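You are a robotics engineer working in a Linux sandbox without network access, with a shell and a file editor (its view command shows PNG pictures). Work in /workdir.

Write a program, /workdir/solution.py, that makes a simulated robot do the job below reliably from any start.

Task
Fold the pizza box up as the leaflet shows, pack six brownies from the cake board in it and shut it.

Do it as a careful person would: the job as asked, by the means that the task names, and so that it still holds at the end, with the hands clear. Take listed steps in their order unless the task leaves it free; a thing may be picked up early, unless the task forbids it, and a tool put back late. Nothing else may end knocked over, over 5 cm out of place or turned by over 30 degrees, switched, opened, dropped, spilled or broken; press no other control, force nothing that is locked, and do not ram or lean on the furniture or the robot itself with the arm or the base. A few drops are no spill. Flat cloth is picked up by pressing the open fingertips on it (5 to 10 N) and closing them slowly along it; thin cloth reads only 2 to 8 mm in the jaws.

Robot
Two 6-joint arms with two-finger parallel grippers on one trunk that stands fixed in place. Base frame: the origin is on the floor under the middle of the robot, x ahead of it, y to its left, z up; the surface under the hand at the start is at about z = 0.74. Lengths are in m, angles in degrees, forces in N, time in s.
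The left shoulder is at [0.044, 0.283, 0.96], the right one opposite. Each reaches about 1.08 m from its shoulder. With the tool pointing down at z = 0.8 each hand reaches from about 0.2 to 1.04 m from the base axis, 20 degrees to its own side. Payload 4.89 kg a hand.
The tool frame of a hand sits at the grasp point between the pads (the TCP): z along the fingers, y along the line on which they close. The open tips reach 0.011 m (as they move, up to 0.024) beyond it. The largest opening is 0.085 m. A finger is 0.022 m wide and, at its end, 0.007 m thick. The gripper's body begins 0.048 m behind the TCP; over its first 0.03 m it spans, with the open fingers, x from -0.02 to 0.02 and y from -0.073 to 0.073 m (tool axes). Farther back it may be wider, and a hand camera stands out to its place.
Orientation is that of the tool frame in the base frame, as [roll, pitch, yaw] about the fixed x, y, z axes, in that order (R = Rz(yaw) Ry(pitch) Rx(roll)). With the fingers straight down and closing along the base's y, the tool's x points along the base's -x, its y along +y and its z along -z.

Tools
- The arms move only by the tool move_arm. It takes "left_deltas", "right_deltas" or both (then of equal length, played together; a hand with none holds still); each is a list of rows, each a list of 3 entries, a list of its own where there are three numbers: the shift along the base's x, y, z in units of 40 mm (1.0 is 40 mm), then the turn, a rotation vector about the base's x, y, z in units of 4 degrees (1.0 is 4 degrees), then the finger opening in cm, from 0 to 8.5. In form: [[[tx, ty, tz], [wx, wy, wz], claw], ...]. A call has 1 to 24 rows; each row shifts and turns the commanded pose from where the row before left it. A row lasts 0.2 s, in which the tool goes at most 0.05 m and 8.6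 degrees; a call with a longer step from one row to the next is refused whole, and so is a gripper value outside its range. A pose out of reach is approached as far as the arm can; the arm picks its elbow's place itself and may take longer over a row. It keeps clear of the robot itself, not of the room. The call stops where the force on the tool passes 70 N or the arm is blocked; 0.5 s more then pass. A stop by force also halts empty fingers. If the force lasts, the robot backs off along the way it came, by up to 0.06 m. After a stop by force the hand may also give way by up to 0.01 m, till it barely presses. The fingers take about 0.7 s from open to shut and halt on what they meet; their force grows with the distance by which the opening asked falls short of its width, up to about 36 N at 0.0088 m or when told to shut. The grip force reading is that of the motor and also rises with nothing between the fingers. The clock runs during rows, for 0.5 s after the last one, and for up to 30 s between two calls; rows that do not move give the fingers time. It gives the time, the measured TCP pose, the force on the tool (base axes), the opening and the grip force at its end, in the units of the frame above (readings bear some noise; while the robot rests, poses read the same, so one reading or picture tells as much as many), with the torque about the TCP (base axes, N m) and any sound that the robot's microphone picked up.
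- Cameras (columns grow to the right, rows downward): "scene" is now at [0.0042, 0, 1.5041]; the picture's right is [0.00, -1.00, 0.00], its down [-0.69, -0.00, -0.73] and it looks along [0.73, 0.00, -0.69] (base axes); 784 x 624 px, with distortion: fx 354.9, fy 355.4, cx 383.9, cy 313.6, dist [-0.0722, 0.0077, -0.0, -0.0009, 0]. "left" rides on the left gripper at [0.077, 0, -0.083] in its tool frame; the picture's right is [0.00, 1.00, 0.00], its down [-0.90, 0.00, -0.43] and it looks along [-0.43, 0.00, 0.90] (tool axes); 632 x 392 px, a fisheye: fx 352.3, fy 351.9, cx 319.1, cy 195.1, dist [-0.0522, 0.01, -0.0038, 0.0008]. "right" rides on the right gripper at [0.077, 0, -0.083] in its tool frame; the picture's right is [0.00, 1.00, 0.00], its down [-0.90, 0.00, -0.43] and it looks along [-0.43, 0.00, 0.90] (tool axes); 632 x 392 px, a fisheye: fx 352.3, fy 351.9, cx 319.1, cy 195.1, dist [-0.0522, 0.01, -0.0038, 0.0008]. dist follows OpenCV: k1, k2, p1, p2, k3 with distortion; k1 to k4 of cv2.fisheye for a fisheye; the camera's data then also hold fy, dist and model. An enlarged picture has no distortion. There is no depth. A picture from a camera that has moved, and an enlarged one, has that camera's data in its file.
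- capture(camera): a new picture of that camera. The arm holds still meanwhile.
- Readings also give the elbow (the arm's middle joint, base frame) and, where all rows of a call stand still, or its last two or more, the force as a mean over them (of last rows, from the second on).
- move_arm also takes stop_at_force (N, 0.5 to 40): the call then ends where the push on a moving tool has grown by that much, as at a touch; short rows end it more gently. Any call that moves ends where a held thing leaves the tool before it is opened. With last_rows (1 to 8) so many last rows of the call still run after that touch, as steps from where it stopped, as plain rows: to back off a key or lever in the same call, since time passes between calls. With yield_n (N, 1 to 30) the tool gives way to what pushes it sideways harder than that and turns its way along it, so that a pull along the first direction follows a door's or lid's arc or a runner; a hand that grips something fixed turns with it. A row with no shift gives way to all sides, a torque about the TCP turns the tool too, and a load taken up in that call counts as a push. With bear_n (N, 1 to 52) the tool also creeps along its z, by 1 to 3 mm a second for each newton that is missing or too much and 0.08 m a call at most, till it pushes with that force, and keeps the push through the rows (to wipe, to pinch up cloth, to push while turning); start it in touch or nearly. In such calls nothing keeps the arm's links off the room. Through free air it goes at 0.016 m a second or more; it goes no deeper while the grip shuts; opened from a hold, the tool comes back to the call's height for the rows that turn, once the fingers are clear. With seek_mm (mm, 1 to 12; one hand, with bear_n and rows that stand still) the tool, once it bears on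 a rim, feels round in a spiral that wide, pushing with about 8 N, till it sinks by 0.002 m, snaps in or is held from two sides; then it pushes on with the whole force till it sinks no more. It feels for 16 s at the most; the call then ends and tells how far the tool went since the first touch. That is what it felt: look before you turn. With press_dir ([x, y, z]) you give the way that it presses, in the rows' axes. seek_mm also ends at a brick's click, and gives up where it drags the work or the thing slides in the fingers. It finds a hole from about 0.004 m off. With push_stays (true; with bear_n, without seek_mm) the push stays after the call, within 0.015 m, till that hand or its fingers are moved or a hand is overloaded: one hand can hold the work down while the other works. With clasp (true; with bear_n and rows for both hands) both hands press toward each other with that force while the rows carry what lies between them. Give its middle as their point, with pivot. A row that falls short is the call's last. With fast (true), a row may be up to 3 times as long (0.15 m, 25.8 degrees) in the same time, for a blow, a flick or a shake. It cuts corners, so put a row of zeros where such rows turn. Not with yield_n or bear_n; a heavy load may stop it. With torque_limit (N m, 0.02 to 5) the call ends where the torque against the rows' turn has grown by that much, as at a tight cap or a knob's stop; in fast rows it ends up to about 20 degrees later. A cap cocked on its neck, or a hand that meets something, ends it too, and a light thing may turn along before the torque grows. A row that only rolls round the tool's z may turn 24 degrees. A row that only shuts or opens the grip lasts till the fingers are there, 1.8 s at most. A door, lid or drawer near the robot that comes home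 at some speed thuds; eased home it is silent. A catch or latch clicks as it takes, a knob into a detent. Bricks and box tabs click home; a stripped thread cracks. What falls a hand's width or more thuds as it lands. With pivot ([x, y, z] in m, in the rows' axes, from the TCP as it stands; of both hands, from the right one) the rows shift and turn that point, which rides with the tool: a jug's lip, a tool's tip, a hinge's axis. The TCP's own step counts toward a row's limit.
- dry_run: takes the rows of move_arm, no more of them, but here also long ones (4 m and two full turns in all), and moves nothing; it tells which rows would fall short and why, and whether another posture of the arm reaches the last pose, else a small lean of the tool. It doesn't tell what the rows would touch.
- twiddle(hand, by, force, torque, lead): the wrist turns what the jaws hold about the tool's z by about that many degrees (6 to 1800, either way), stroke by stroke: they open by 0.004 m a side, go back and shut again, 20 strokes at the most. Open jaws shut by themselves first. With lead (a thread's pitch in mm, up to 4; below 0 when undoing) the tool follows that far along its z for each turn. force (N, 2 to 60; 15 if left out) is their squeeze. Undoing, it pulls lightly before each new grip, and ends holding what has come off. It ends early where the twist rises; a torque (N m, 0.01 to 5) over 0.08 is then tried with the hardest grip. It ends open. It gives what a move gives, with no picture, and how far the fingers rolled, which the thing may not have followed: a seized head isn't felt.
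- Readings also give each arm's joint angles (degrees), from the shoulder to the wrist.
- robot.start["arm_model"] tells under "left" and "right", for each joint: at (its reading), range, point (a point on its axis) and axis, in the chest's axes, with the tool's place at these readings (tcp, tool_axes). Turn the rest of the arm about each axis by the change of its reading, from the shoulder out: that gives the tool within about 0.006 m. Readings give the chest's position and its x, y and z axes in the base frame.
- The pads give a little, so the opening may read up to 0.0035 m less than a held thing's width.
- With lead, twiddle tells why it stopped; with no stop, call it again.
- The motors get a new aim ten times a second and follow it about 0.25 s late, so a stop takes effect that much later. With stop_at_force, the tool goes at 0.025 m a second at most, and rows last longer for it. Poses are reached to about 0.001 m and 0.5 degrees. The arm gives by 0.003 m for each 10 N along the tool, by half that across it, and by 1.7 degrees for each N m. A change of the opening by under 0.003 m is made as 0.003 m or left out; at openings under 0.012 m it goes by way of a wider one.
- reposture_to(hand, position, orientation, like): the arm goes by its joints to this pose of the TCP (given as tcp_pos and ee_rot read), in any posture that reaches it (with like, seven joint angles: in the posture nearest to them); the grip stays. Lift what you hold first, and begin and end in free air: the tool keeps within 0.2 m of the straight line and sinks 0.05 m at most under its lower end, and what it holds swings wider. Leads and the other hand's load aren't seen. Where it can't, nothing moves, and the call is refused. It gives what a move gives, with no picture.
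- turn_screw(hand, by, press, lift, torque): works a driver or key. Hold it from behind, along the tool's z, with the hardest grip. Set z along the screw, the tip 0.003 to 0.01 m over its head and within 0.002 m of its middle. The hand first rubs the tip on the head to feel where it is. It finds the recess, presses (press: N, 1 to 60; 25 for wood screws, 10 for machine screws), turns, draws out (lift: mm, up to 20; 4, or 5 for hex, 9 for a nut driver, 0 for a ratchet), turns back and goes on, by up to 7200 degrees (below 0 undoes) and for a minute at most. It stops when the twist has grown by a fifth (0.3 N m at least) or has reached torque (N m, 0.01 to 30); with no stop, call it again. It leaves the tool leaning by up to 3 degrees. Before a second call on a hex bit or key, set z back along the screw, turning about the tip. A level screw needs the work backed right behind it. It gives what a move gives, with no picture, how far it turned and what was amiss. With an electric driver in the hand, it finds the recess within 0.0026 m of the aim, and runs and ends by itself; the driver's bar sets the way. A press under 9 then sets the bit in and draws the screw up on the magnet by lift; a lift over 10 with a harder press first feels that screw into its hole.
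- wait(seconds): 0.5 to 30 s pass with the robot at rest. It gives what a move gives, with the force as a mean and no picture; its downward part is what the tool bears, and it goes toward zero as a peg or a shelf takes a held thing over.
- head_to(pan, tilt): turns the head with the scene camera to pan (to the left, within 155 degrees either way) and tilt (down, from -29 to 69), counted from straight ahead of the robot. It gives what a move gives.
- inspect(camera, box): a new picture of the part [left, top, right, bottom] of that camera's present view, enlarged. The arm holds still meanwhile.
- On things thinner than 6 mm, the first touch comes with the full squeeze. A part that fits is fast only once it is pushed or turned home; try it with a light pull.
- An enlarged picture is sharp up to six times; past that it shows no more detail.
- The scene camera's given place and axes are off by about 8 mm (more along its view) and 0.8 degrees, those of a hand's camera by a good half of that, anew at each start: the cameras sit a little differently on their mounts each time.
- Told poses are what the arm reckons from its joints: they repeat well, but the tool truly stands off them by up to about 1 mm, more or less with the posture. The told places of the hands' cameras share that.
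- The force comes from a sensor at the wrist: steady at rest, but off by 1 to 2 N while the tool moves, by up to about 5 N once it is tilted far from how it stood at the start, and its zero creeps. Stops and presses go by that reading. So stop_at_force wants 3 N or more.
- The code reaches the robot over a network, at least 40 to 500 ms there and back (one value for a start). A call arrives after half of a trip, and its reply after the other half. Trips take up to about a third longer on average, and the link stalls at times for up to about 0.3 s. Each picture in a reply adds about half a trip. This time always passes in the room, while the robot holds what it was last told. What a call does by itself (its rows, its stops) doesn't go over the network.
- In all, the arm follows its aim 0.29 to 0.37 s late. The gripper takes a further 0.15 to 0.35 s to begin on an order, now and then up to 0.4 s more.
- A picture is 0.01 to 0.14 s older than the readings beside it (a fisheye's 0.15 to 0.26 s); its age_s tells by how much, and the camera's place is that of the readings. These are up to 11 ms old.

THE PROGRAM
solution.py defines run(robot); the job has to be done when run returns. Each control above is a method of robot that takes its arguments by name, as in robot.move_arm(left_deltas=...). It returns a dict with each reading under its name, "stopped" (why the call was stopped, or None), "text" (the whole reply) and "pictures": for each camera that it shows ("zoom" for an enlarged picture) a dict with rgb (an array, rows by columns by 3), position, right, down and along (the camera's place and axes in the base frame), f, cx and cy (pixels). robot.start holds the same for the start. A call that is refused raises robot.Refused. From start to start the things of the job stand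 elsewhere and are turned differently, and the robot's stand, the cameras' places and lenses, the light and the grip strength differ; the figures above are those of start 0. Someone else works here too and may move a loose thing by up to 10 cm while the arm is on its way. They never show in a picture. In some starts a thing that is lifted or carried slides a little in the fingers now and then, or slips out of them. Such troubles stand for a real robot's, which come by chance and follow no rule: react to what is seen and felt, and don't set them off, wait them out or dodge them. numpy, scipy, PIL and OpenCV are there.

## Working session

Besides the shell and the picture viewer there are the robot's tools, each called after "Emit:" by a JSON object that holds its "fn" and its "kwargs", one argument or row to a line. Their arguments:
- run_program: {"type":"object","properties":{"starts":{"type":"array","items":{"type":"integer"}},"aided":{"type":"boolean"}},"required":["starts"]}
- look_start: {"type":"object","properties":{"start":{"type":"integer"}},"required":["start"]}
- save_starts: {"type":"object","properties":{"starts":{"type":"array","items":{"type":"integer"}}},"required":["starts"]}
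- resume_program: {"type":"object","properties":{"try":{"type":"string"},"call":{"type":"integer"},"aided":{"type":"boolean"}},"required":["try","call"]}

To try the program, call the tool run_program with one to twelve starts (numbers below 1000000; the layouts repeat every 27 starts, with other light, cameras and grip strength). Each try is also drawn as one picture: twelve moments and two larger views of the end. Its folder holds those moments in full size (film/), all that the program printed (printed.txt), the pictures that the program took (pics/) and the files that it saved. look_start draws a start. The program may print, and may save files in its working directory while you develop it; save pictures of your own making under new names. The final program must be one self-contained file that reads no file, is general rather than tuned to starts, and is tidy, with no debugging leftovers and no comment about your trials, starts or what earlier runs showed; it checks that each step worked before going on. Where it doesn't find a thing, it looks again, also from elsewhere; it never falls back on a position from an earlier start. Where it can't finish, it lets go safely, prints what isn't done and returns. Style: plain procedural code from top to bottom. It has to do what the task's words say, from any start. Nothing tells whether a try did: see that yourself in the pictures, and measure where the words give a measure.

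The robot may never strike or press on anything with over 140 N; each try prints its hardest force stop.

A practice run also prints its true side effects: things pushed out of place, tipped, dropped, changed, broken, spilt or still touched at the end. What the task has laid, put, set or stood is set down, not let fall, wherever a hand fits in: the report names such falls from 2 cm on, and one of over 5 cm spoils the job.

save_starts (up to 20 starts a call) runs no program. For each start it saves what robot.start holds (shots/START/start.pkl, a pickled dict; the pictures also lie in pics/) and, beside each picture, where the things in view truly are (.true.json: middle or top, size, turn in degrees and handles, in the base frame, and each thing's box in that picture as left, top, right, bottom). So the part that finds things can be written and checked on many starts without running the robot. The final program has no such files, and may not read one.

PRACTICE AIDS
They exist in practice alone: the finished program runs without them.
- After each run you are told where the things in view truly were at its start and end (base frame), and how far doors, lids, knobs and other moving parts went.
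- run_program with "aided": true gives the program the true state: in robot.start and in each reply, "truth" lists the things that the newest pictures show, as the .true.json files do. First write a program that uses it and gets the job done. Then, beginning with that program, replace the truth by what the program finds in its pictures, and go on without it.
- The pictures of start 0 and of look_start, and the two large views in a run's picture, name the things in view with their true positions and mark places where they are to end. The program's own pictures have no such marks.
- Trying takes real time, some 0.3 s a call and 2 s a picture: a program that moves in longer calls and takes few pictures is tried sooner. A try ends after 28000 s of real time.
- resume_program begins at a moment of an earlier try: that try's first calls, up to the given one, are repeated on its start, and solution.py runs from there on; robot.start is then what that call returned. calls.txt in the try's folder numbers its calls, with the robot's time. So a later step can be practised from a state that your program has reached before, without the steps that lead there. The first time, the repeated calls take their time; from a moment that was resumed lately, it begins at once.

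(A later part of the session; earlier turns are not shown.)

```bash
cd /workdir && cat src/d_tray.py
```

```text
# ---------------------------------------------------------------- sides, ears and front wall

def under_leaflet():
    """The points along the blank's far edge beyond which there is card instead of table."""
    pic = zoom_on_box()
    rims = [RIMS[name] for name in (('ear', 1, -1), ('side', 1), ('ear', 1, 1), ('wing', 1))]
    points = np.vstack([(rim + 0.005 * outward)[outward[:, 0] > 0.7] for rim, outward in rims])
    uv = project(pic, S.state, [[to_room(point) for point in points]])
    return points[sample(pic['card'], uv)[0] > 0.5]


def free_blank(attempt):
    """Eases the leaflet off the blank if it stands on its edge, as it would be dragged along."""
    covered = under_leaflet()
    if len(covered) < 3:
        return
    turn, holder = down(0, (-1, 0.5), 42), down(0, (-0.6, -1), 38)
    y = covered[:, 1].max() - 0.025
    goal = np.array([HALF_X + WALL + 0.008 + 0.004 * attempt, y, 0.014]) - turn @ (0, 0, TIP)
    held = np.array([-0.06, np.clip(y - 0.1, -0.06, 0.06), 0])
    hover({'left': [(goal + (-0.06, 0.02, 0.1), turn, 0)],
           'right': [(held + 0.14 * EZ, holder, 0), (held + 0.09 * EZ, holder, 0)]}, anywhere=True)
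    pin('right', 50)
    move({'left': [(goal - 0.06 * EX,)]})
    zero = force('left')
    for _ in range(4):
        move({'left': [(goal,)] * 8}, step=0.003)
        if np.linalg.norm(force('left') - zero) < 5 and look() < 0.003:
            break
    shift('left', (-0.05, 0, 0.03))
    park()
    look()
    require(len(under_leaflet()) < 3, 'the leaflet stands on the flat box')


def slide_blank():
    """Slides and turns the flat blank under the open left fingers, till it lies at the place of work.

    They press near an end of the back wall, where it turns best, but never beyond the table's edge.
    """
    for _ in range(6):
        if in_place(0.012, 3.5):
            return
        goal = dict(S.work, yaw=S.work['yaw'] + 0.15 * (S.work['yaw'] - S.state['yaw']))
        spot = (0.08, 0.112)
        if S.state['x'] > S.edge + 0.09:
            spot = (-0.08, 0.112)
            goal['x'] = max(goal['x'], S.edge + 0.07)
        hover({'left': [((*spot, 0.14), down(), 8.5), ((*spot, 0.08), down(), 8.5)]}, anywhere=True)
        touch_card('left')
        height = reached('left')[2]
        move({'left': [(None,)] * 3}, bear_n=8)
        S.state.update(goal)
        with suppress(Slipped):
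            move({'left': [((*spot, height), down())]}, step=0.008, turn=3, bear_n=8)
        rise(['left'], 0.14)
        look()
    require(in_place(0.02, 6), 'the flat box does not follow the fingers')


def slide_by_side():
    """Takes the half-folded box by its near side and slides it to the place of work."""
    leaning = rot(EY, -8)

    def holding(_, opening, above=0.0):
        return leaning @ [0, 0, 0.03 + TIP + above] + [-HALF_X, 0, CARD / 2], leaning @ down(90), opening

    hover({'left': [holding(0, 5, 0.12), holding(0, 5, 0.07)]}, anywhere=True)
    take_panel('left', holding, [0], 5, 0.07)
    S.state.update(S.work)
    move({'left': [holding(0, 0)]}, step=0.012, turn=3)
    jaws('left', 3)
    move({'left': [holding(0, 3, 0.12)]})
    look()


def place_blank(attempt):
    """Brings the blank to where both arms reach all of it, clear of the board."""
    if not S.work:
        nearest = min(outline(S.state)[:, 0].min(), S.board_corners[:, 0].min())
        S.work = {'x': np.clip(nearest + 0.085, 0.7, 0.735),
                  'y': max(0.18, S.board_corners[:, 1].max() + 0.225), 'yaw': 3.0}
    slide_blank()


def seat(hand, edge, out, newtons):
    """Presses the flank of the shut fingers against a cut edge; tells whether it is there, down by the table."""
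    point = edge + out * (FINGER + 0.005)
    move({hand: [(point + (TIP + 0.004) * EZ,)]}, step=0.01)
    on_table = shift(hand, -0.0055 * EZ, step=0.001, stop_at_force=3)
    height = (reached(hand)[2] if on_table else TIP) - 0.0005
    require(height < TIP + 0.0015, 'the fingers do not get down beside an edge')
    move({hand: [(point + height * EZ,)]})
    met = shift(hand, -0.016 * out, step=0.0012, stop_at_force=5)
    if met:
        bear(hand, newtons, -out)
    return met


def arc(hand, out, radius, first, last, ease=0.0, **options):
    """Carries the hand up round a crease; out is the direction from the crease to the hand."""
    start = aimed(hand) - radius * (out * cos(first) + EZ * sin(first))
    angles = np.linspace(first, last, int((last - first) / 2.5) + 1)[1:]
    move({hand: [(start + radius * (out * cos(a) + EZ * sin(a)) + out * ease * (a - first) / (last - first),)
                 for a in angles]}, **options)


def fold_side(attempt, s):
    """Lifts a side by friction on its edge and creases it far past upright, as it springs back."""
    y, out = 0.035, s * EX
    holder = down(0, (-0.3 * s - 0.3, -1), 35)
    hover({'left': [((s * 0.17, y, 0.14), down(), 0), ((s * 0.17, y, 0.1), down(), 0)],
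           'right': [((-0.01 * s, -0.08, 0.14), holder, 0), ((-0.01 * s, -0.05, 0.1), holder, 0)]})
    pin('right', 45)
    edge = np.array([s * (HALF_X + WALL), y, 0])
    move({'left': [(edge + out * (FINGER + 0.005) + 0.035 * EZ,)]})
    zero = force('left')
    for newtons in np.arange(16.0, 23, 2) + attempt:
        lifted = not seat('left', edge, out, newtons)
        if not lifted:
            arc('left', out, WALL, 0, 24, bear_n=newtons, press_dir=-out)
            lifted = (force('left') - zero) @ out > 3
        move({'left': [((edge[0] + s * (FINGER + 0.012), y, aimed('left')[2]),)]}, step=0.008)
        expect({('side', s): 7 if lifted else 2}, False)
        look()
        if lifted:
            break
    if seat('left', edge, out, 10):
        arc('left', out, WALL, 8, 60, 0.002)

    def pushing(a):
        return ((s * (HALF_X + FINGER + 0.042 * cos(a) + 0.001 * sin(a)), y,
                 TIP + 0.001 + 0.042 * sin(a) - 0.001 * cos(a)),)

    expect({('side', s): 82, ('ear', s, -1): -28, ('ear', s, 1): -28})
    move({'left': [pushing(90)]}, step=0.004)
    move({'left': [pushing(a) for a in range(95, 156, 5)]})
    folded = np.linalg.norm(force('left') - zero) > 3.5
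    move({'left': [pushing(a) for a in (159, 163, 166)]})
    move({'left': [pushing(a) for a in range(150, 59, -15)]})
    rise(HANDS, 0.14)
    if not folded:
        expect({('side', s): 0, ('ear', s, -1): 0, ('ear', s, 1): 0})
    require(folded, 'a side does not come up')


def fold_ear(attempt, s, e):
    """Takes an ear between the jaws, lifts it over the edge of the flat wall and swings it far past its place."""
    if reached('right')[2] > 0.05:
        holder = down(90, (0, -1), 40)
        hover({'right': [((-0.02, -0.19, 0.14), holder, 0), ((-0.02, -0.18, 0.09), holder, 0)]})
        pin('right', 15)
    leaning = rot(EY, s * (6 if (s, e) == (1, -1) else 8))

    def holding(a, opening, above=0.0):
        swing = rot(EZ, s * e * a)
        point = np.array([0, e * EAR_Y, 0.022 + TIP + above]) + swing @ [0, e * 0.047, 0]
        return leaning @ point + [s * HALF_X, 0, CARD / 2], leaning @ swing @ down(-s * e * 90), opening

    first = take_panel('left', holding, (-25, 25, 70), 5.5, 0.07)
    lift = 0.003 + 0.0015 * attempt
    move({'left': [holding(a, 0, lift) for a in np.linspace(first, first + 37, 7)]})
    require(holds_card('left'), 'an ear catches on the wall beside it')
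    expect({('ear', s, e): 83})
    move({'left': [holding(a, 0, lift * np.clip((70 - a) / 50, 0, 1)) for a in np.linspace(first + 37, 158, 22)[1:]]})
    held = holds_card('left')
    move({'left': [holding(a, 0) for a in np.linspace(158, 85, 10)[1:]]})
    jaws('left', 2)
    move({'left': [holding(85, 2, 0.09)]})
    require(held, 'an ear slipped from the fingers')
    require(look() < 0.025 and in_place(0.03, 9), 'the box turned with an ear')


def lift_front(attempt):
    """Lifts the front wall with the inner wall, by friction on the inner wall's short edge."""
    holder, edge = down(-90, (0, 1), 35), np.array([-INNER_X, -0.185, 0])
    beside = edge - EX * 0.023
    rise(HANDS, 0.14)
    hover({'left': [((0, -0.04, 0.15), holder, 0), ((0, -0.05, 0.1), holder, 0)],
           'right': [(beside + 0.14 * EZ, down(), 0), (beside + 0.1 * EZ, down(), 0)]})
    pin('left', 48)
    expect({'front': S.state['front']})
    radius = -edge[1] - HALF_Y
    for newtons in np.arange(13.0, 18, 2) + attempt:
        if S.state['front'] > 28:
            break
        move({'right': [(beside + 0.04 * EZ,)]})
        require(seat('right', edge, -EX, newtons), 'the fingers do not meet the inner wall')
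        for first, last, ease in ((0, 12, 0), (12, 40, 0), (40, 88, 3)):
            if force('right')[0] < -4:
                arc('right', -EY, radius, first, last, bear_n=newtons - ease, press_dir=EX)
        move({'right': [((beside[0] - 0.005, *aimed('right')[1:]),)]}, step=0.008)
        move({'right': [(beside + [-0.005, -0.06, 0.12],)]})
        look()
    rise(HANDS, 0.15)
    require(S.state['front'] > 28, 'the front wall does not come up')


def pin_floor():
    """Holds the floor down with the left hand, leaving the front wall free."""
    if reached('left')[2] > 0.05:
        holder = down(0, (0, 1), 35)
        hover({'left': [((0, 0.035, 0.15), holder, 0), ((0, 0.035, 0.11), holder, 0)]})
        pin('left', 30)


def bend_inner_wall(attempt):
    """Creases the inner wall, so that pressing on it later rolls it over and doesn't flatten the front."""
    pin_floor()

    def holding(front, bend, opening, back=0.0):
        point = (np.array([-0.02, -HALF_Y, CARD / 2]) + WALL * across(180 - front)
                 + WALL_TOP * across(180 - front - 0.15 * bend) + 0.03 * across(180 - front - bend))
        turn = rot(EX, 90 - front - bend) @ rot(EY, -20)
        return point + turn @ EZ * (TIP + back), turn @ down(), opening

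    front = S.state['front']
    move({'right': [((-0.12, -0.2, 0.15), None, 4.5)]})
    take_panel('right', lambda *grasp: holding(front, *grasp), (0, 40), 4.5, 0.05)
    expect({'inner': 46})
    move({'right': [holding(*angles, 0) for angles in ((39, 30), (35, 60), (25, 85), (15, 105))]}, turn=5, step=0.005)
    held = holds_card('right')
    move({'right': [holding(30, 52, 0)]}, turn=5, step=0.005)
    jaws('right', 3)
    move({'right': [holding(30, 52, 3, 0.05)]})
    require(held, 'the inner wall slipped from the fingers')
    expect({'front': 36})


def roll_front(attempt):
    """The right hand stands the front wall up and bears on its top, the left rolls the inner wall down."""
    pin_floor()
    turn = down(90, (0, -1), 30)

    def behind_ridge(front, off=0.0):
        point = (np.array([-0.018, -HALF_Y, CARD / 2]) + (WALL + WALL_TOP) * across(180 - front)
                 + (CARD / 2 + off) * across(270 - front))
        slid = FINGER * np.clip((90 - front) / 40, 0, 1)
        return point + rot(EX, 30) @ [0, -slid, TIP + 0.002], turn, 0

    start = behind_ridge(30, 0.015)[0]
    move({'right': [(start + [0, -0.03, 0.08], turn, 0), (start + [0, -0.01, 0], turn, 0)]})
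    move({'right': [behind_ridge(a) for a in range(30, 91, 5)]})
    bear('right', 20)
    rise(['left'], 0.15)
    expect({'front': 90, 'top': 4, 'inner': 58})
    look()
    for s in (1, -1):
        beside, against = (np.array([s * (HALF_X + CARD / 2 + FINGER + gap), 0.035, TIP + 0.035]) for gap in (0.02, -0.002))
        move({'left': [(beside + 0.08 * EZ, down()), (beside,)]})
        move({'left': [(against,)]}, step=0.005)
        move({'left': [(beside,), (beside + 0.08 * EZ,)]})

    def on_inner_wall(bend):
        ridge = np.array([0.024, -HALF_Y, CARD / 2 + WALL]) + WALL_TOP * across(90 - np.clip(bend - 100, 0, 80))
        point = ridge + 0.039 * across(90 - bend) + (CARD / 2 + FINGER * abs(sin(bend - 125))) * across(180 - bend)
        return point + TIP * across(55), down(-90, (0, 1), 35), 0

    point, axes, _ = on_inner_wall(60)
    move({'left': [(point + (0, 0.02, 0.04), axes, 0), (point + 0.03 * EZ,)]})
    for first, last in ((60, 120), (125, 140), (145, 160), (165, 170), (175, 180), (185, 185)):
        move({'left': [on_inner_wall(bend) for bend in range(first, last + 1, 5)]})
        require(np.linalg.norm(force('left')) < 50, 'the inner wall jams')
    bear('left', 8, -EY, 8)
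    for first, last, newtons in ((30, 15, 25), (15, 0, 35), (0, 0, 50)):
        sync('right')
        tip = reached('right') - TIP * across(90 + first)
        move({'right': [(tip + TIP * across(90 + a), down(90, (0, -1), a)) for a in np.linspace(first, last, 7)[1:]]},
             bear_n=newtons, push_stays=True, press_dir=-EZ)
    sync('left')
    shift('left', (0, 0.005, 0), step=0.003)
    rise(['right'], 0.11)
    move({'right': [((-0.02, -0.18, 0.16),)]})
    shift('left', (0, 0.025, 0.03))
    rise(HANDS, 0.16)
    require(S.clicks >= 2, 'the tabs of the inner wall do not click into their slots')
    expect(dict.fromkeys(['front', 'top', 'inner', *[key for s in (-1, 1) for key in (('side', s), ('ear', s, -1))]], 89.5), False)
    S.rolled = True
    S.work.update(y=max(0.18, S.board_corners[:, 1].max() + 0.16), yaw=8.0)
```

```bash
cd /workdir && cat src/e_lid.py
```

```text
# ---------------------------------------------------------------- back wall, lid, wings and flap

def on_front_wall(tilt, opening=0, above=0.0):
    return tilted(np.array([0, -0.0828, 0.048 + above]), tilt), rot(EX, tilt) @ down(), opening


def take_tray():
    """Grips the finished front wall with the right hand."""
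    if S.tray_held:
        return
    rise(['right'], 0.14)
    hover({'right': [on_front_wall(0, 4, 0.1), on_front_wall(0, 4, 0.06)]}, anywhere=True)
    touched = move({'right': [on_front_wall(0, 4)]}, step=0.005, stop_at_force=8)
    require(not touched, 'the fingers do not fit over the front wall')
    jaws('right', 0)
    require(0.005 < grip('right') < 0.012, 'the front wall is not between the fingers')
    S.tray_held = True


def tilt_tray(tilt):
    if tilt != S.state['tilt']:
        move({'right': [on_front_wall(a) for a in np.linspace(S.state['tilt'], tilt, 9)[1:]]})
        S.state['tilt'] = tilt


def slide_tray():
    """Takes the box by its front wall and, unless it is there, slides it to the place of work."""
    take_tray()
    require(grip('right') > 0.005, 'the front wall slipped from the fingers')
    if not in_place(0.01, 3):
        tilt_tray(0)
        S.state.update(S.work)
        move({'right': [on_front_wall(0)]}, step=0.012, turn=3)


def release_tray():
    if S.tray_held:
        tilt_tray(0)
        jaws('right', 3)
        S.tray_held = False
        rise(['right'], 0.14)


def tuck_back_ear(attempt, s):
    """Creases a back ear further, so that it doesn't stand in the back wall's way."""
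    move({'left': [((0, 0.2, 0.2), down(), 0)]})
    slide_tray()
    look()

    def pushing(a, height=0.022):
        along, behind = np.array([-s * sin(a), cos(a), 0]), np.array([s * cos(a), sin(a), 0])
        room = CARD / 2 + FINGER * abs(behind[0]) + 0.0135 * abs(behind[1])
        return (np.array([s * HALF_X, EAR_Y, height + TIP]) + 0.04 * along + room * behind,)

    move({'left': [pushing(65, 0.09), pushing(65)]})
    move({'left': [pushing(a) for a in np.linspace(65, 174, 14)]})
    move({'left': [pushing(a) for a in np.linspace(174, 80, 8)] + [pushing(80, 0.09)]})
    expect({('ear', s, 1): 91}, False)


def raise_lid(attempt):
    """Tips the box so that the flap lifts off the table, and raises lid and back wall from beneath."""
    if attempt:
        for s in (-1, 1):
            tuck_back_ear(attempt, s)
    turn = down(0, (0, 1), 45)

    def beneath(a):
        return np.array([0, HALF_Y, CARD / 2]) + 0.225 * across(a) - 0.006 * across(a + 90) + TIP * across(45), turn

    move({'left': [((0, 0.2, 0.26), None, 0), ((0, 0.41, 0.24), turn)]})
    tilt_tray(14 + 2 * attempt)
    expect({'back': S.state['back'], 'lid': S.state['lid']})
    move({'left': [((0, 0.41, 0.075),), ((0, 0.335, 0.075),)]})
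    move({'left': [beneath(a) for a in np.linspace(18, 35, 7)],
          'right': [on_front_wall(a) for a in np.linspace(S.state['tilt'] - 2, 0, 7)]})
    S.state['tilt'] = 0
    move({'left': [beneath(a) for a in range(40, 101, 5)]})
    move({'left': [beneath(a) for a in range(90, 19, -10)]})
    shift('left', 0.11 * across(10))
    rise(['left'], 0.3)
    expect({'back': 28, 'lid': 3})
    look()
    require(S.state['back'] > 10, 'the back wall does not come up')


def lid_frame(back, lid, tilt=0):
    """The middle of the lid's crease, the direction along the lid and that out of its inner face."""
    crease = tilted(np.array([0, HALF_Y, CARD / 2]) + WALL * across(back), tilt)
    return crease, across(tilt + back + lid), across(tilt + back + lid + 90)


def offer_lid():
    """Tips the box so that the left hand can get at the lid's edges, and looks where they are."""
    slide_tray()
    tilt_tray(18)
    look()


def fold_wing(attempt, s):
    """Takes a wing by its front corner and creases it past square."""
    offer_lid()
    crease, along, inward = lid_frame(S.state['back'], S.state['lid'], S.state['tilt'])

    def holding(a, opening, back=0.0):
        out = s * cos(a) * EX + sin(a) * inward
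        z = -(cos(8) * along + sin(8) * out)
        x = -s * (cos(8) * out - sin(8) * along)
        return crease + s * WING_X * EX + 0.125 * along + 0.031 * out - z * (TIP + back), tool(z, np.cross(z, x)), opening

    first = take_panel('left', holding, (0, 35, 60), 6.5, 0.12)
    expect({('wing', s): 55})
    move({'left': [holding(a, 0) for a in np.linspace(first, 110, 17)[1:]]})
    held = holds_card('left')
    move({'left': [holding(a, 0) for a in np.linspace(110, 55, 8)[1:]]})
    jaws('left', 2.5)
    move({'left': [holding(55, 2.5, 0.12)]})
    require(held, 'a wing slipped from the fingers')


def fold_flap(attempt):
    """Takes the flap and creases it past square while the box comes down level."""
    offer_lid()
    back, lid, tilt = (S.state[key] for key in ('back', 'lid', 'tilt'))

    def holding(done, a, opening, off=0.0):
        tipped, slope = tilt * (1 - done), back + (12 - back) * done
        crease, along, _ = lid_frame(slope, lid, tipped)
        way = tipped + slope + lid + a
        return crease + LID * along + (0.022 + TIP + off) * across(way), rot(EX, way - 90) @ down(), opening

    first = take_panel('left', lambda *grasp: holding(0, *grasp), (0, 35, 60), 6.5, 0.08)
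    expect({'flap': 65, 'back': 19, 'lid': 5})
    shares = np.linspace(0, 1, 20)[1:]
    move({'left': [holding(done, first + (125 - first) * done, 0) for done in shares],
          'right': [on_front_wall(tilt * (1 - done)) for done in shares]})
    S.state['tilt'] = 0
    held = holds_card('left')
    move({'left': [holding(1, a, 0) for a in np.linspace(125, 64, 10)[1:]]})
    jaws('left', 3)
    move({'left': [holding(1, 64, 3, 0.07)]})
    rise(['left'], 0.28)
    require(held, 'the flap slipped from the fingers')


# ---------------------------------------------------------------- brownies

def step_aside():
    """Takes the right hand to where it hides neither box nor board."""
    rise(['right'], 0.14)
    move({'right': [(to_box((0.66, S.board[1] - 0.27, 0.96)), down(90), 6.4)]})


def bring_tray(attempt):
    """Sets the box beside the board, well on the table, where the right hand reaches both."""
    park(['left'])
    release_tray()
    step_aside()
    find_board(attempt)
    y = S.board_corners[:, 1].max() + 0.11
    farthest = min(0.79, RIGHT_BASE[0] - 0.033 + np.sqrt(0.9 ** 2 - (y - 0.02 - RIGHT_BASE[1]) ** 2))
    S.work.update(x=max(0.7, min(S.edge + HALF_X + 0.02, farthest)), y=y, yaw=0.0)
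    slide_tray()
    release_tray()


def survey():
    """The slots that are filled, and the brownies that stand anywhere else."""
    step_aside()
    look()
    require(in_place(0.03, 9), 'the box is not where it was put')
    inside = [brownie for brownie in brownies_near(to_room((0, 0, 0)), 0.14) if in_box(brownie[0], S.state)]
    for half in (0.19, 0.28, 0.38):
        loose = [brownie for brownie in brownies_near(S.board, half) if not in_box(brownie[0], S.state)]
        if len(inside) + len(loose) >= len(SLOTS):
            break
    filled = []
    for place, yaw in inside:
        slots = [slot for slot in SLOTS if (np.abs(to_box(place)[:2] - slot[:2]) < (0.011, 0.008)).all()]
        filled += slots
        if not slots:
            loose.append((place, yaw))
    return filled, loose


def at_brownie(brownie, lean, above=0.0, opening=None):
    """The right hand at a brownie's place and turn in the room, or that much higher."""
    spin = rot(EZ, brownie[1] - S.state['yaw'])
    offset = (above + 0.003 + FINGER * sin(lean)) * EZ + GRIP_TIP * across(90 + lean)
    return to_box(brownie[0]) + spin @ offset, spin @ down(90, (0, -1), lean), opening


def on_floor(x, y):
    return to_room((x, y, CARD)), S.state['yaw']


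def over_walls(brownie, lean):
    return at_brownie(brownie, lean, TABLE + WALL + 0.012 - brownie[0][2])


def holds_brownie():
    return np.mean([S.robot.wait(seconds=0.5)['right_finger_force'] for _ in range(4)]) > 0.4


def carry(waypoint, **options):
    """Moves the right hand with a brownie. So light a grip gives false alarms, so it goes on if it can."""
    for _ in range(5):
        try:
            if not move({'right': [waypoint]}, **options) or np.linalg.norm(reached('right') - waypoint[0]) < 0.0025:
                return
        except Slipped:
            require(holds_brownie(), 'a brownie slipped from the fingers')
    raise Failed("something is in a brownie's way")


def set_down(brownie, lean):
    carry(at_brownie(brownie, lean, 0.001), step=0.003, stop_at_force=4)
    move({'right': [(None, None, 5.0)] * 4})


def pick_up(brownie, lean):
    """Takes a brownie with a light grip; returns where it stood when the hand had come."""
    for _ in range(3):
        move({'right': [at_brownie(brownie, lean, 0.1, 6.4)]})
        place = brownie[0]
        brownie = min(brownies_near(place, 0.15), key=lambda seen: np.linalg.norm(seen[0] - place), default=brownie)
        if np.linalg.norm(brownie[0] - place) < 0.005:
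            break
    move({'right': [at_brownie(brownie, lean, 0.06 if in_box(brownie[0], S.state) else 0.03)]}, step=0.025)
    touched = move({'right': [at_brownie(brownie, lean)]}, step=0.004, stop_at_force=4)
    require(not touched, 'the fingers do not fit over a brownie')
    jaws('right', 4.9)
    carry((None, None, 4.15))
    require(holds_brownie(), 'no brownie is between the fingers')
    return brownie


def pack_brownie(attempt, slot):
    """Takes a brownie, first any that has strayed into the box, and sets it down in a slot."""
    filled, loose = survey()
    if slot in filled:
        return
    require(loose, 'no brownie is to be seen')
    x, y, lowered = slot
    lean = 14 if y > 0 else 0
    brownie = pick_up(max(loose, key=lambda b: in_box(b[0], S.state) + np.linalg.norm(b[0][:2] - RIGHT_BASE)), lean)
    try:
        carry(over_walls(brownie, lean), step=0.015)
        carry(over_walls(on_floor(x, lowered), lean), step=0.025)
        look()
        require(in_place(0.03, 9), 'the box is not where it was put')
        carry(over_walls(on_floor(x, lowered), lean), step=0.025)
        carry(at_brownie(on_floor(x, lowered), lean, 0.006), step=0.004, stop_at_force=4)
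    except Failed:
        if holds_brownie():
            carry(((*aimed('right')[:2], over_walls(brownie, lean)[0][2]),), step=0.015)
            carry(over_walls(brownie, lean), step=0.025)
            set_down(brownie, lean)
        raise
    carry(at_brownie(on_floor(x, y), lean, 0.003), step=0.005)
    set_down(on_floor(x, y), lean)
    require(slot in survey()[0], 'a brownie is not in its place')


# ---------------------------------------------------------------- shutting

def palm(back, lid, out, far, slant, lean, off=0.0):
    """The open left hand: one fingertip lies on the lid's back, the other is at X = far.

    With slant, the far one reaches round the lid's edge on to the wing.
    """
    crease, along, inward = lid_frame(back, lid)
    line = cos(slant) * EX + sin(slant) * inward
    z = -across(90 - lean)
    turn = tool(z - line * (z @ line), line)
    near = crease + out * along + EX * (far - 0.085 * line[0]) - inward * (0.001 + off + FINGER * abs(turn[:, 0] @ inward))
    return near + 0.0425 * line - 0.011 * turn[:, 2], turn, 8.5


def on_near_wing(back, lid, x):
    crease, along, inward = lid_frame(back, lid)
    turn = rot(EX, 15) @ down(0, (-1, 0), 25)
    return crease + 0.11 * along + 0.023 * inward + x * EX + turn @ [FINGER, 0, -TIP], turn, 0


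def tuck_wings(attempt):
    """Swings the lid over with the left hand while both wings are held in, till they are inside the sides."""
    step_aside()
    look()
    back, lid = S.state['back'], S.state['lid']
    if back > 85 and lid > 50:
        return
    bent = np.clip(lid + 5, 13, 35)
    point, turn, opening = palm(back - 7, lid, 0.142, 0.0425, 0, 55)
    waiting = on_near_wing(80, bent, -0.16)
    hover({'left': [((0, 0.42, 0.26), turn, opening), (point + [0, 0.1, 0.03], turn, opening)],
           'right': [(waiting[0] + 0.05 * EZ, *waiting[1:])]})
    move({'left': [(point + [0, 0.06, 0.02],), (point,)]})
    move({'left': [palm(*slopes, 0.142, 0.0425, 0, 55) for slopes in np.linspace((back, lid), (80, bent), 13)]})
    move({'left': [palm(80, bent, 0.11, 0.122, 0, 55)]}, step=0.015)

    def squeezing(slopes, x):
        return {'left': [palm(*pair, 0.11, x, 21, min(55, 180 - sum(pair))) for pair in slopes],
                'right': [on_near_wing(*pair, -x) for pair in slopes]}

    move(squeezing([(80, bent)], 0.122), step=0.015, turn=4)
    move(squeezing([(80, bent)], 0.088), step=0.005)
    swing = [*np.linspace((80, bent), (90, max(25, bent)), 7), *np.linspace((90, max(25, bent)), (90, 65), 13)[1:]]
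    jammed = move(squeezing(swing[1:], 0.088), stop_at_force=14)
    move({'left': [(aimed('left') + 0.027 * EX,)], 'right': [(aimed('right') - 0.027 * EX,)]}, step=0.006)
    move({'left': [(aimed('left') + 0.05 * across(60),)], 'right': [((-0.16, -0.13, 0.18),)]})
    if not jammed:
        expect({'back': 90, 'lid': 63, ('wing', -1): 88, ('wing', 1): 88})
    step_aside()
    look()
    require(S.state['back'] > 85 and S.state['lid'] > 50, 'the wings do not go in between the sides')


def shoehorn(lid, flap):
    """The shut right fingers on the outside of the flap, above the front wall's top."""
    crease, along, _ = lid_frame(90, lid)
    way, turn = 90 + lid + flap, down(90, (0, -1), 15)
    top = crease + LID * along
    point = top + across(way) * min(0.032, (top[2] - 0.066) / -sin(way)) - CARD / 2 * across(way + 90)
    return point + turn @ [FINGER, 0, -TIP], turn, 0


def shut_lid(attempt):
    """Lowers the lid while the right hand guides the flap in behind the front wall, then presses it home."""
    expect({'back': 90, ('wing', -1): 88, ('wing', 1): 88}, False)
    point, turn, _ = shoehorn(70, 50)
    hover({'left': [palm(90, 60, 0.1, 0.0425, 0, 25, 0.05)], 'right': [(point + [0, -0.1, 0.06], turn, 0)]})
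    move({'left': [palm(90, 72, 0.1, 0.0425, 0, 25)]}, step=0.01, turn=4)
    move({'right': [(point + [0, -0.02, 0.03],), (point,)]})
    move({'right': [shoehorn(70, flap) for flap in range(55, 110, 6)]})
    angles = np.linspace(70, 80, 6)[1:]
    move({'left': [palm(90, a + 2 + 0.2 * (a - 70), 0.1, 0.0425, 0, 25) for a in angles],
          'right': [shoehorn(a, 179 - a) for a in angles]})
    move({'right': [(aimed('right') + [0, -0.03, 0.005],), (aimed('right') + [-0.05, -0.15, 0.1],)]}, step=0.02)
    move({'left': [palm(90, a, 0.1, 0.0425, 0, 25) for a in (86, 88, 90)]}, step=0.005)
    move({'left': [(None,)] * 8}, bear_n=12, press_dir=-EZ)
    home = reached('left')[2] < 0.069
    park()
    require(home, 'the lid does not go down')
    expect({'flap': 89}, False)
    expect({'lid': 90})
    look()
    require(S.state['lid'] > 86, 'the lid does not stay shut')


# ---------------------------------------------------------------- the job

def clear_hands():
    """Lets go of whatever is held and takes both hands out of the way."""
    for hand in HANDS:
        sync(hand)
    for hand in HANDS:
        with suppress(*S.troubles):
            if hand == 'right' and S.tray_held:
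                release_tray()
            elif 0.0012 < grip(hand) < 0.02:
                jaws(hand, 3)
                shift(hand, -0.05 * box_axes().T @ S.aim[hand][1][:, 2])
            elif 0.035 < grip(hand) < 0.046:
                jaws(hand, 5)
        with suppress(*S.troubles):
            rise([hand], 0.22)
    S.tray_held, S.state['tilt'] = False, 0
    with suppress(*S.troubles):
        park()


def recover():
    """Looks where the box has got to and, if need be, brings it back to the place of work."""
    look_round()
    if in_place(0.015, 5):
        return
    if S.rolled:
        slide_tray()
        release_tray()
    elif S.state['side', -1] > 45:
        slide_by_side()
    else:
        slide_blank()


STEPS = [
    ('finding the flat box', find_blank, ()),
    ('finding the brownies', find_board, ()),
    ('freeing the flat box', free_blank, ()),
    ('laying the flat box within reach', place_blank, ()),
    *[('folding up the sides', fold_side, (s,)) for s in (-1, 1)],
    *[('folding in the ears', fold_ear, (s, e)) for e in (1, -1) for s in (-1, 1)],
    ('raising the front wall', lift_front, ()),
    ('creasing the inner wall', bend_inner_wall, ()),
    ('rolling the front wall over', roll_front, ()),
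    *[('tucking in the back ears', tuck_back_ear, (s,)) for s in (-1, 1)],
    ('raising the lid', raise_lid, ()),
    *[('folding in the wings', fold_wing, (s,)) for s in (-1, 1)],
    ('folding in the flap', fold_flap, ()),
    ('bringing the box to the board', bring_tray, ()),
    *[('packing the brownies', pack_brownie, (slot,)) for slot in SLOTS],
    ('tucking in the wings', tuck_wings, ()),
    ('shutting the lid', shut_lid, ()),
]


def begin(robot):
    S.robot, S.reading = robot, robot.start
    S.troubles = (Failed, robot.Refused, ValueError, cv2.error)
    S.aim = {hand: [None, None, 8.5] for hand in HANDS}
    for hand in HANDS:
        sync(hand)
    S.state = dict.fromkeys(['tilt', *POSE, *HINGES, *mount('scene', 0), *mount('left', 0)], 0.0)
    S.board_corners = None
    S.work, S.loose, S.clicks, S.rolled, S.tray_held = {}, set(), 0, False, False


def carry_out(step, arguments):
    """Tries a step up to four times; returns what went wrong if it never worked."""
    for attempt in range(4):
        try:
            if attempt and S.work:
                recover()
            step(attempt, *arguments)
            return None
        except S.troubles as error:
            trouble = error
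            clear_hands()
    return trouble


def run(robot):
    begin(robot)
    for number, (_, step, arguments) in enumerate(STEPS):
        trouble = carry_out(step, arguments)
        if trouble:
            undone = dict.fromkeys(name for name, _, _ in STEPS[number:])
            print(f'Stopped because {trouble}. Not done: {", ".join(undone)}.')
            return
    print('The box is folded, packed with six brownies and shut.')
```

```bash
cd /workdir && cat dev/mk.py dev/hooks.py && cat g && python3 dev/mk.py && python3 -c "import ast;ast.parse(open('solution.py').read());print('ok')"
```

```text
"""mk.py [final] [until=N] [resume=RUN:STEP]"""
import sys,glob,pickle
src=''.join(open(f).read() for f in sorted(glob.glob('/workdir/src/*.py')))
opt=dict((a.split('=')+[''])[:2] for a in sys.argv[1:])
if 'final' not in opt:
    res=None
    if 'resume' in opt:
        run,n=opt['resume'].split(':'); d=glob.glob('/workdir/runs/%s*'%run)[0]
        snap=[s for s in pickle.load(open(d+'/snap.pkl','rb'))[0] if s[0]==int(n)][0]; res=pickle.dumps(snap); print('resume',d.split('/')[-1],'call',snap[1])
    src+=open('/workdir/dev/hooks.py').read()+'_RESUME=%r\n_UNTIL=%s\n'%(res,opt.get('until',99))
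exec(compile(src,'solution.py','exec'),{})
open('/workdir/solution.py','w').write(src); print('built',src.count('\n'),'lines')


# ================================================================ DEV HOOKS
import sys as _sys, pickle as _pickle, time as _time, traceback as _tb
np.set_printoptions(precision=1,suppress=True,linewidth=200)
_D=SimpleNamespace(calls=0,truth={},now={},snaps=[],looks=[],pics=0)
def _log(*a):
    with open('log.txt','a') as f: print(*a,file=f)
def _ab(n): return ''.join(w[0] for w in n.split())
class _Robot:
    def __init__(s,r): s._r=r; s.start=r.start; s.Refused=r.Refused
    def __getattr__(s,n):
        def call(**k):
            _D.calls+=1; r=getattr(s._r,n)(**k)
            if 'truth' in r:
                _D.now={t['name'].replace('pizza box ',''):t for t in r['truth']}; _D.list=r['truth']; _D.truth.update(_D.now)
            for l in r.get('text','').splitlines():
                if 'heard' in l: _log('   ',l)
            return r
        return call
def _angles(all=False):
    return ' '.join('%s=%.0f'%(_ab(n),t['now']) for n,t in sorted((_D.truth if all else _D.now).items()) if abs(t.get('now',0))>1.5 and (all or abs(t['now']-89.5)>2.5))
def _boxerr():
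    b=_D.now.get('pizza box')
    if not b: return 'box?'
    d=to_box(b['centre'])*1000; return 'box(%.1f %.1f %.1f%s)'%(d[0],d[1],(b['yaw']-S.state['yaw']+90)%180-90,' tilt%d'%b['tilt'] if b['tilt'] else '')
def _where():
    f=_sys._getframe(2); names=[]
    while f and f.f_code.co_name not in ('carry_out','run','_carry'):
        if not f.f_code.co_name.startswith('_'): names.append((f.f_code.co_name,f.f_lineno))
        f=f.f_back
    return '%s:%d'%names[-1]+('/'+names[-2][0] if len(names)>1 else '') if names else '-'
_move0=move
def _move(paths,*a,**k):
    want={h:next((w[0] for w in p[::-1] if w[0] is not None),None) for h,p in paths.items()}
    try: return _move0(paths,*a,**k)
    finally:
        out=[]
        for h in paths:
            e=0 if want[h] is None or 'bear_n' in k or S.reading['stopped'] else np.linalg.norm(reached(h)-want[h])*1000
            out.append('%s%s F%s w%.1f%s'%(h[0],reached(h)*1000,force(h),grip(h)*1000,' OFF%.0f'%e if e>3.5 else ''))
        for h in HANDS:
            if h not in paths and reached(h)[2]<0.06: out.append('(%s z%.1f F%s)'%(h[0],reached(h)[2]*1000,force(h)))
        _log('  m',_D.calls,_where(),*out,('STOP '+S.reading['stopped'][15:70]) if S.reading['stopped'] else '',_angles(),_boxerr())
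move=_move
_fit0=fit
def _fit(pics,state,spread,*a):
    r=_fit0(pics,state,spread,*a); _D.fits.append(r)
    _D.looks.append((_D.calls,dict(state),dict(spread),a,r,dict(_D.now)))
    return r
fit=_fit
_D.fits=[]
_fb0=fit_box
def _fb(pic,starts,*a):
    _D.fits=[]; ok=_fb0(pic,starts,*a)
    _log('  LOOK',_D.calls,_where(),'ok' if ok else 'NOMATCH',_boxerr(),*['q%d '%q+' '.join('%s=%.0f'%(n,st[n]) for n in ('front','back','lid') if n in S.loose) for st,q in _D.fits],'| true',_angles())
    return ok
fit_box=_fb
_hb0=holds_brownie
def holds_brownie():
    f=[S.robot.wait(seconds=0.5)['right_finger_force'] for _ in range(4)]; _log('  HOLD',_where(),f,grip('right')); return np.mean(f)>0.4
_bn0=brownies_near
def _bn(m,h):
    r=_bn0(m,h); _log('  BR',_D.calls,_where(),h,[(np.round(to_box(q)*1000).astype(int).tolist(),round(y)) for q,y in r]); return r
brownies_near=_bn
_rec0=recover
def _rec():
    try: _rec0()
    except Exception as e:
        _log('FAIL recover',_D.calls,repr(e),'|',_angles(),_boxerr()); raise
recover=_rec
_carry0=carry_out
def _carry(step,arguments):
    n=[i for i,s in enumerate(STEPS) if s[1] is step and s[2]==arguments][0]
    _D.snaps.append((n,_D.calls,{k:v for k,v in vars(S).items() if k not in ('robot','reading','scene','troubles')}))
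    _D.snaps[-1]=_pickle.loads(_pickle.dumps(_D.snaps[-1]))
    _pickle.dump((_D.snaps,_D.looks),open('snap.pkl','wb'))
    def _step(attempt,*args):
        try: step(attempt,*args)
        except Exception as e:
            _log('FAIL',n,step.__name__,args,attempt,'call',_D.calls,e,'|',_angles(),_boxerr())
            if not isinstance(e,Failed): _log(_tb.format_exc())
            raise
    r=_carry0(_step,arguments)
    _log('STEP',n,step.__name__,arguments,'call',_D.calls,'t%.0f'%S.reading['clock'],'(%.3f %.3f %.1f)'%(S.state['x'],S.state['y'],S.state['yaw']),_boxerr(),_angles())
    return r
carry_out=_carry
_run0=run
def run(robot):
    global begin
    if _RESUME:
        n,_D.calls,saved=_pickle.loads(_RESUME); _begin0=begin
        def begin(r):
            S.troubles=(Failed,r.Refused,ValueError,cv2.error); S.robot=r; vars(S).update(saved); S.scene=snapshot('scene'); S.reading=r.wait(seconds=0.5)
        STEPS[:n]=[('-',(lambda *a:None),())]*n
        global carry_out
        carry_out=lambda step,a:None if step.__name__=='<lambda>' else _carry(step,a)
    del STEPS[_UNTIL:]
    try: _run0(_Robot(robot))
    finally:
        _pickle.dump((_D.snaps,_D.looks),open('snap.pkl','wb'))
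        _log('END',_angles(True),[(np.round(to_box(t['centre'])*1000).astype(int).tolist(),t['tilt']) for t in getattr(_D,'list',[]) if t['name']=='brownie'])
#!/bin/bash
# g RUN [pattern]: step summary (or matching lines) of the logs of a run
cd /workdir; for d in runs/$1*; do echo "== $d"; grep -E "${2:-^STEP|^FAIL|^END|NOMATCH|Error}" $d/log.txt | sed -E 's/ +/ /g; s/\[ /[/g; s/ \]/]/g' | cut -c1-${W:-210}; done
built 1548 lines
ok
```

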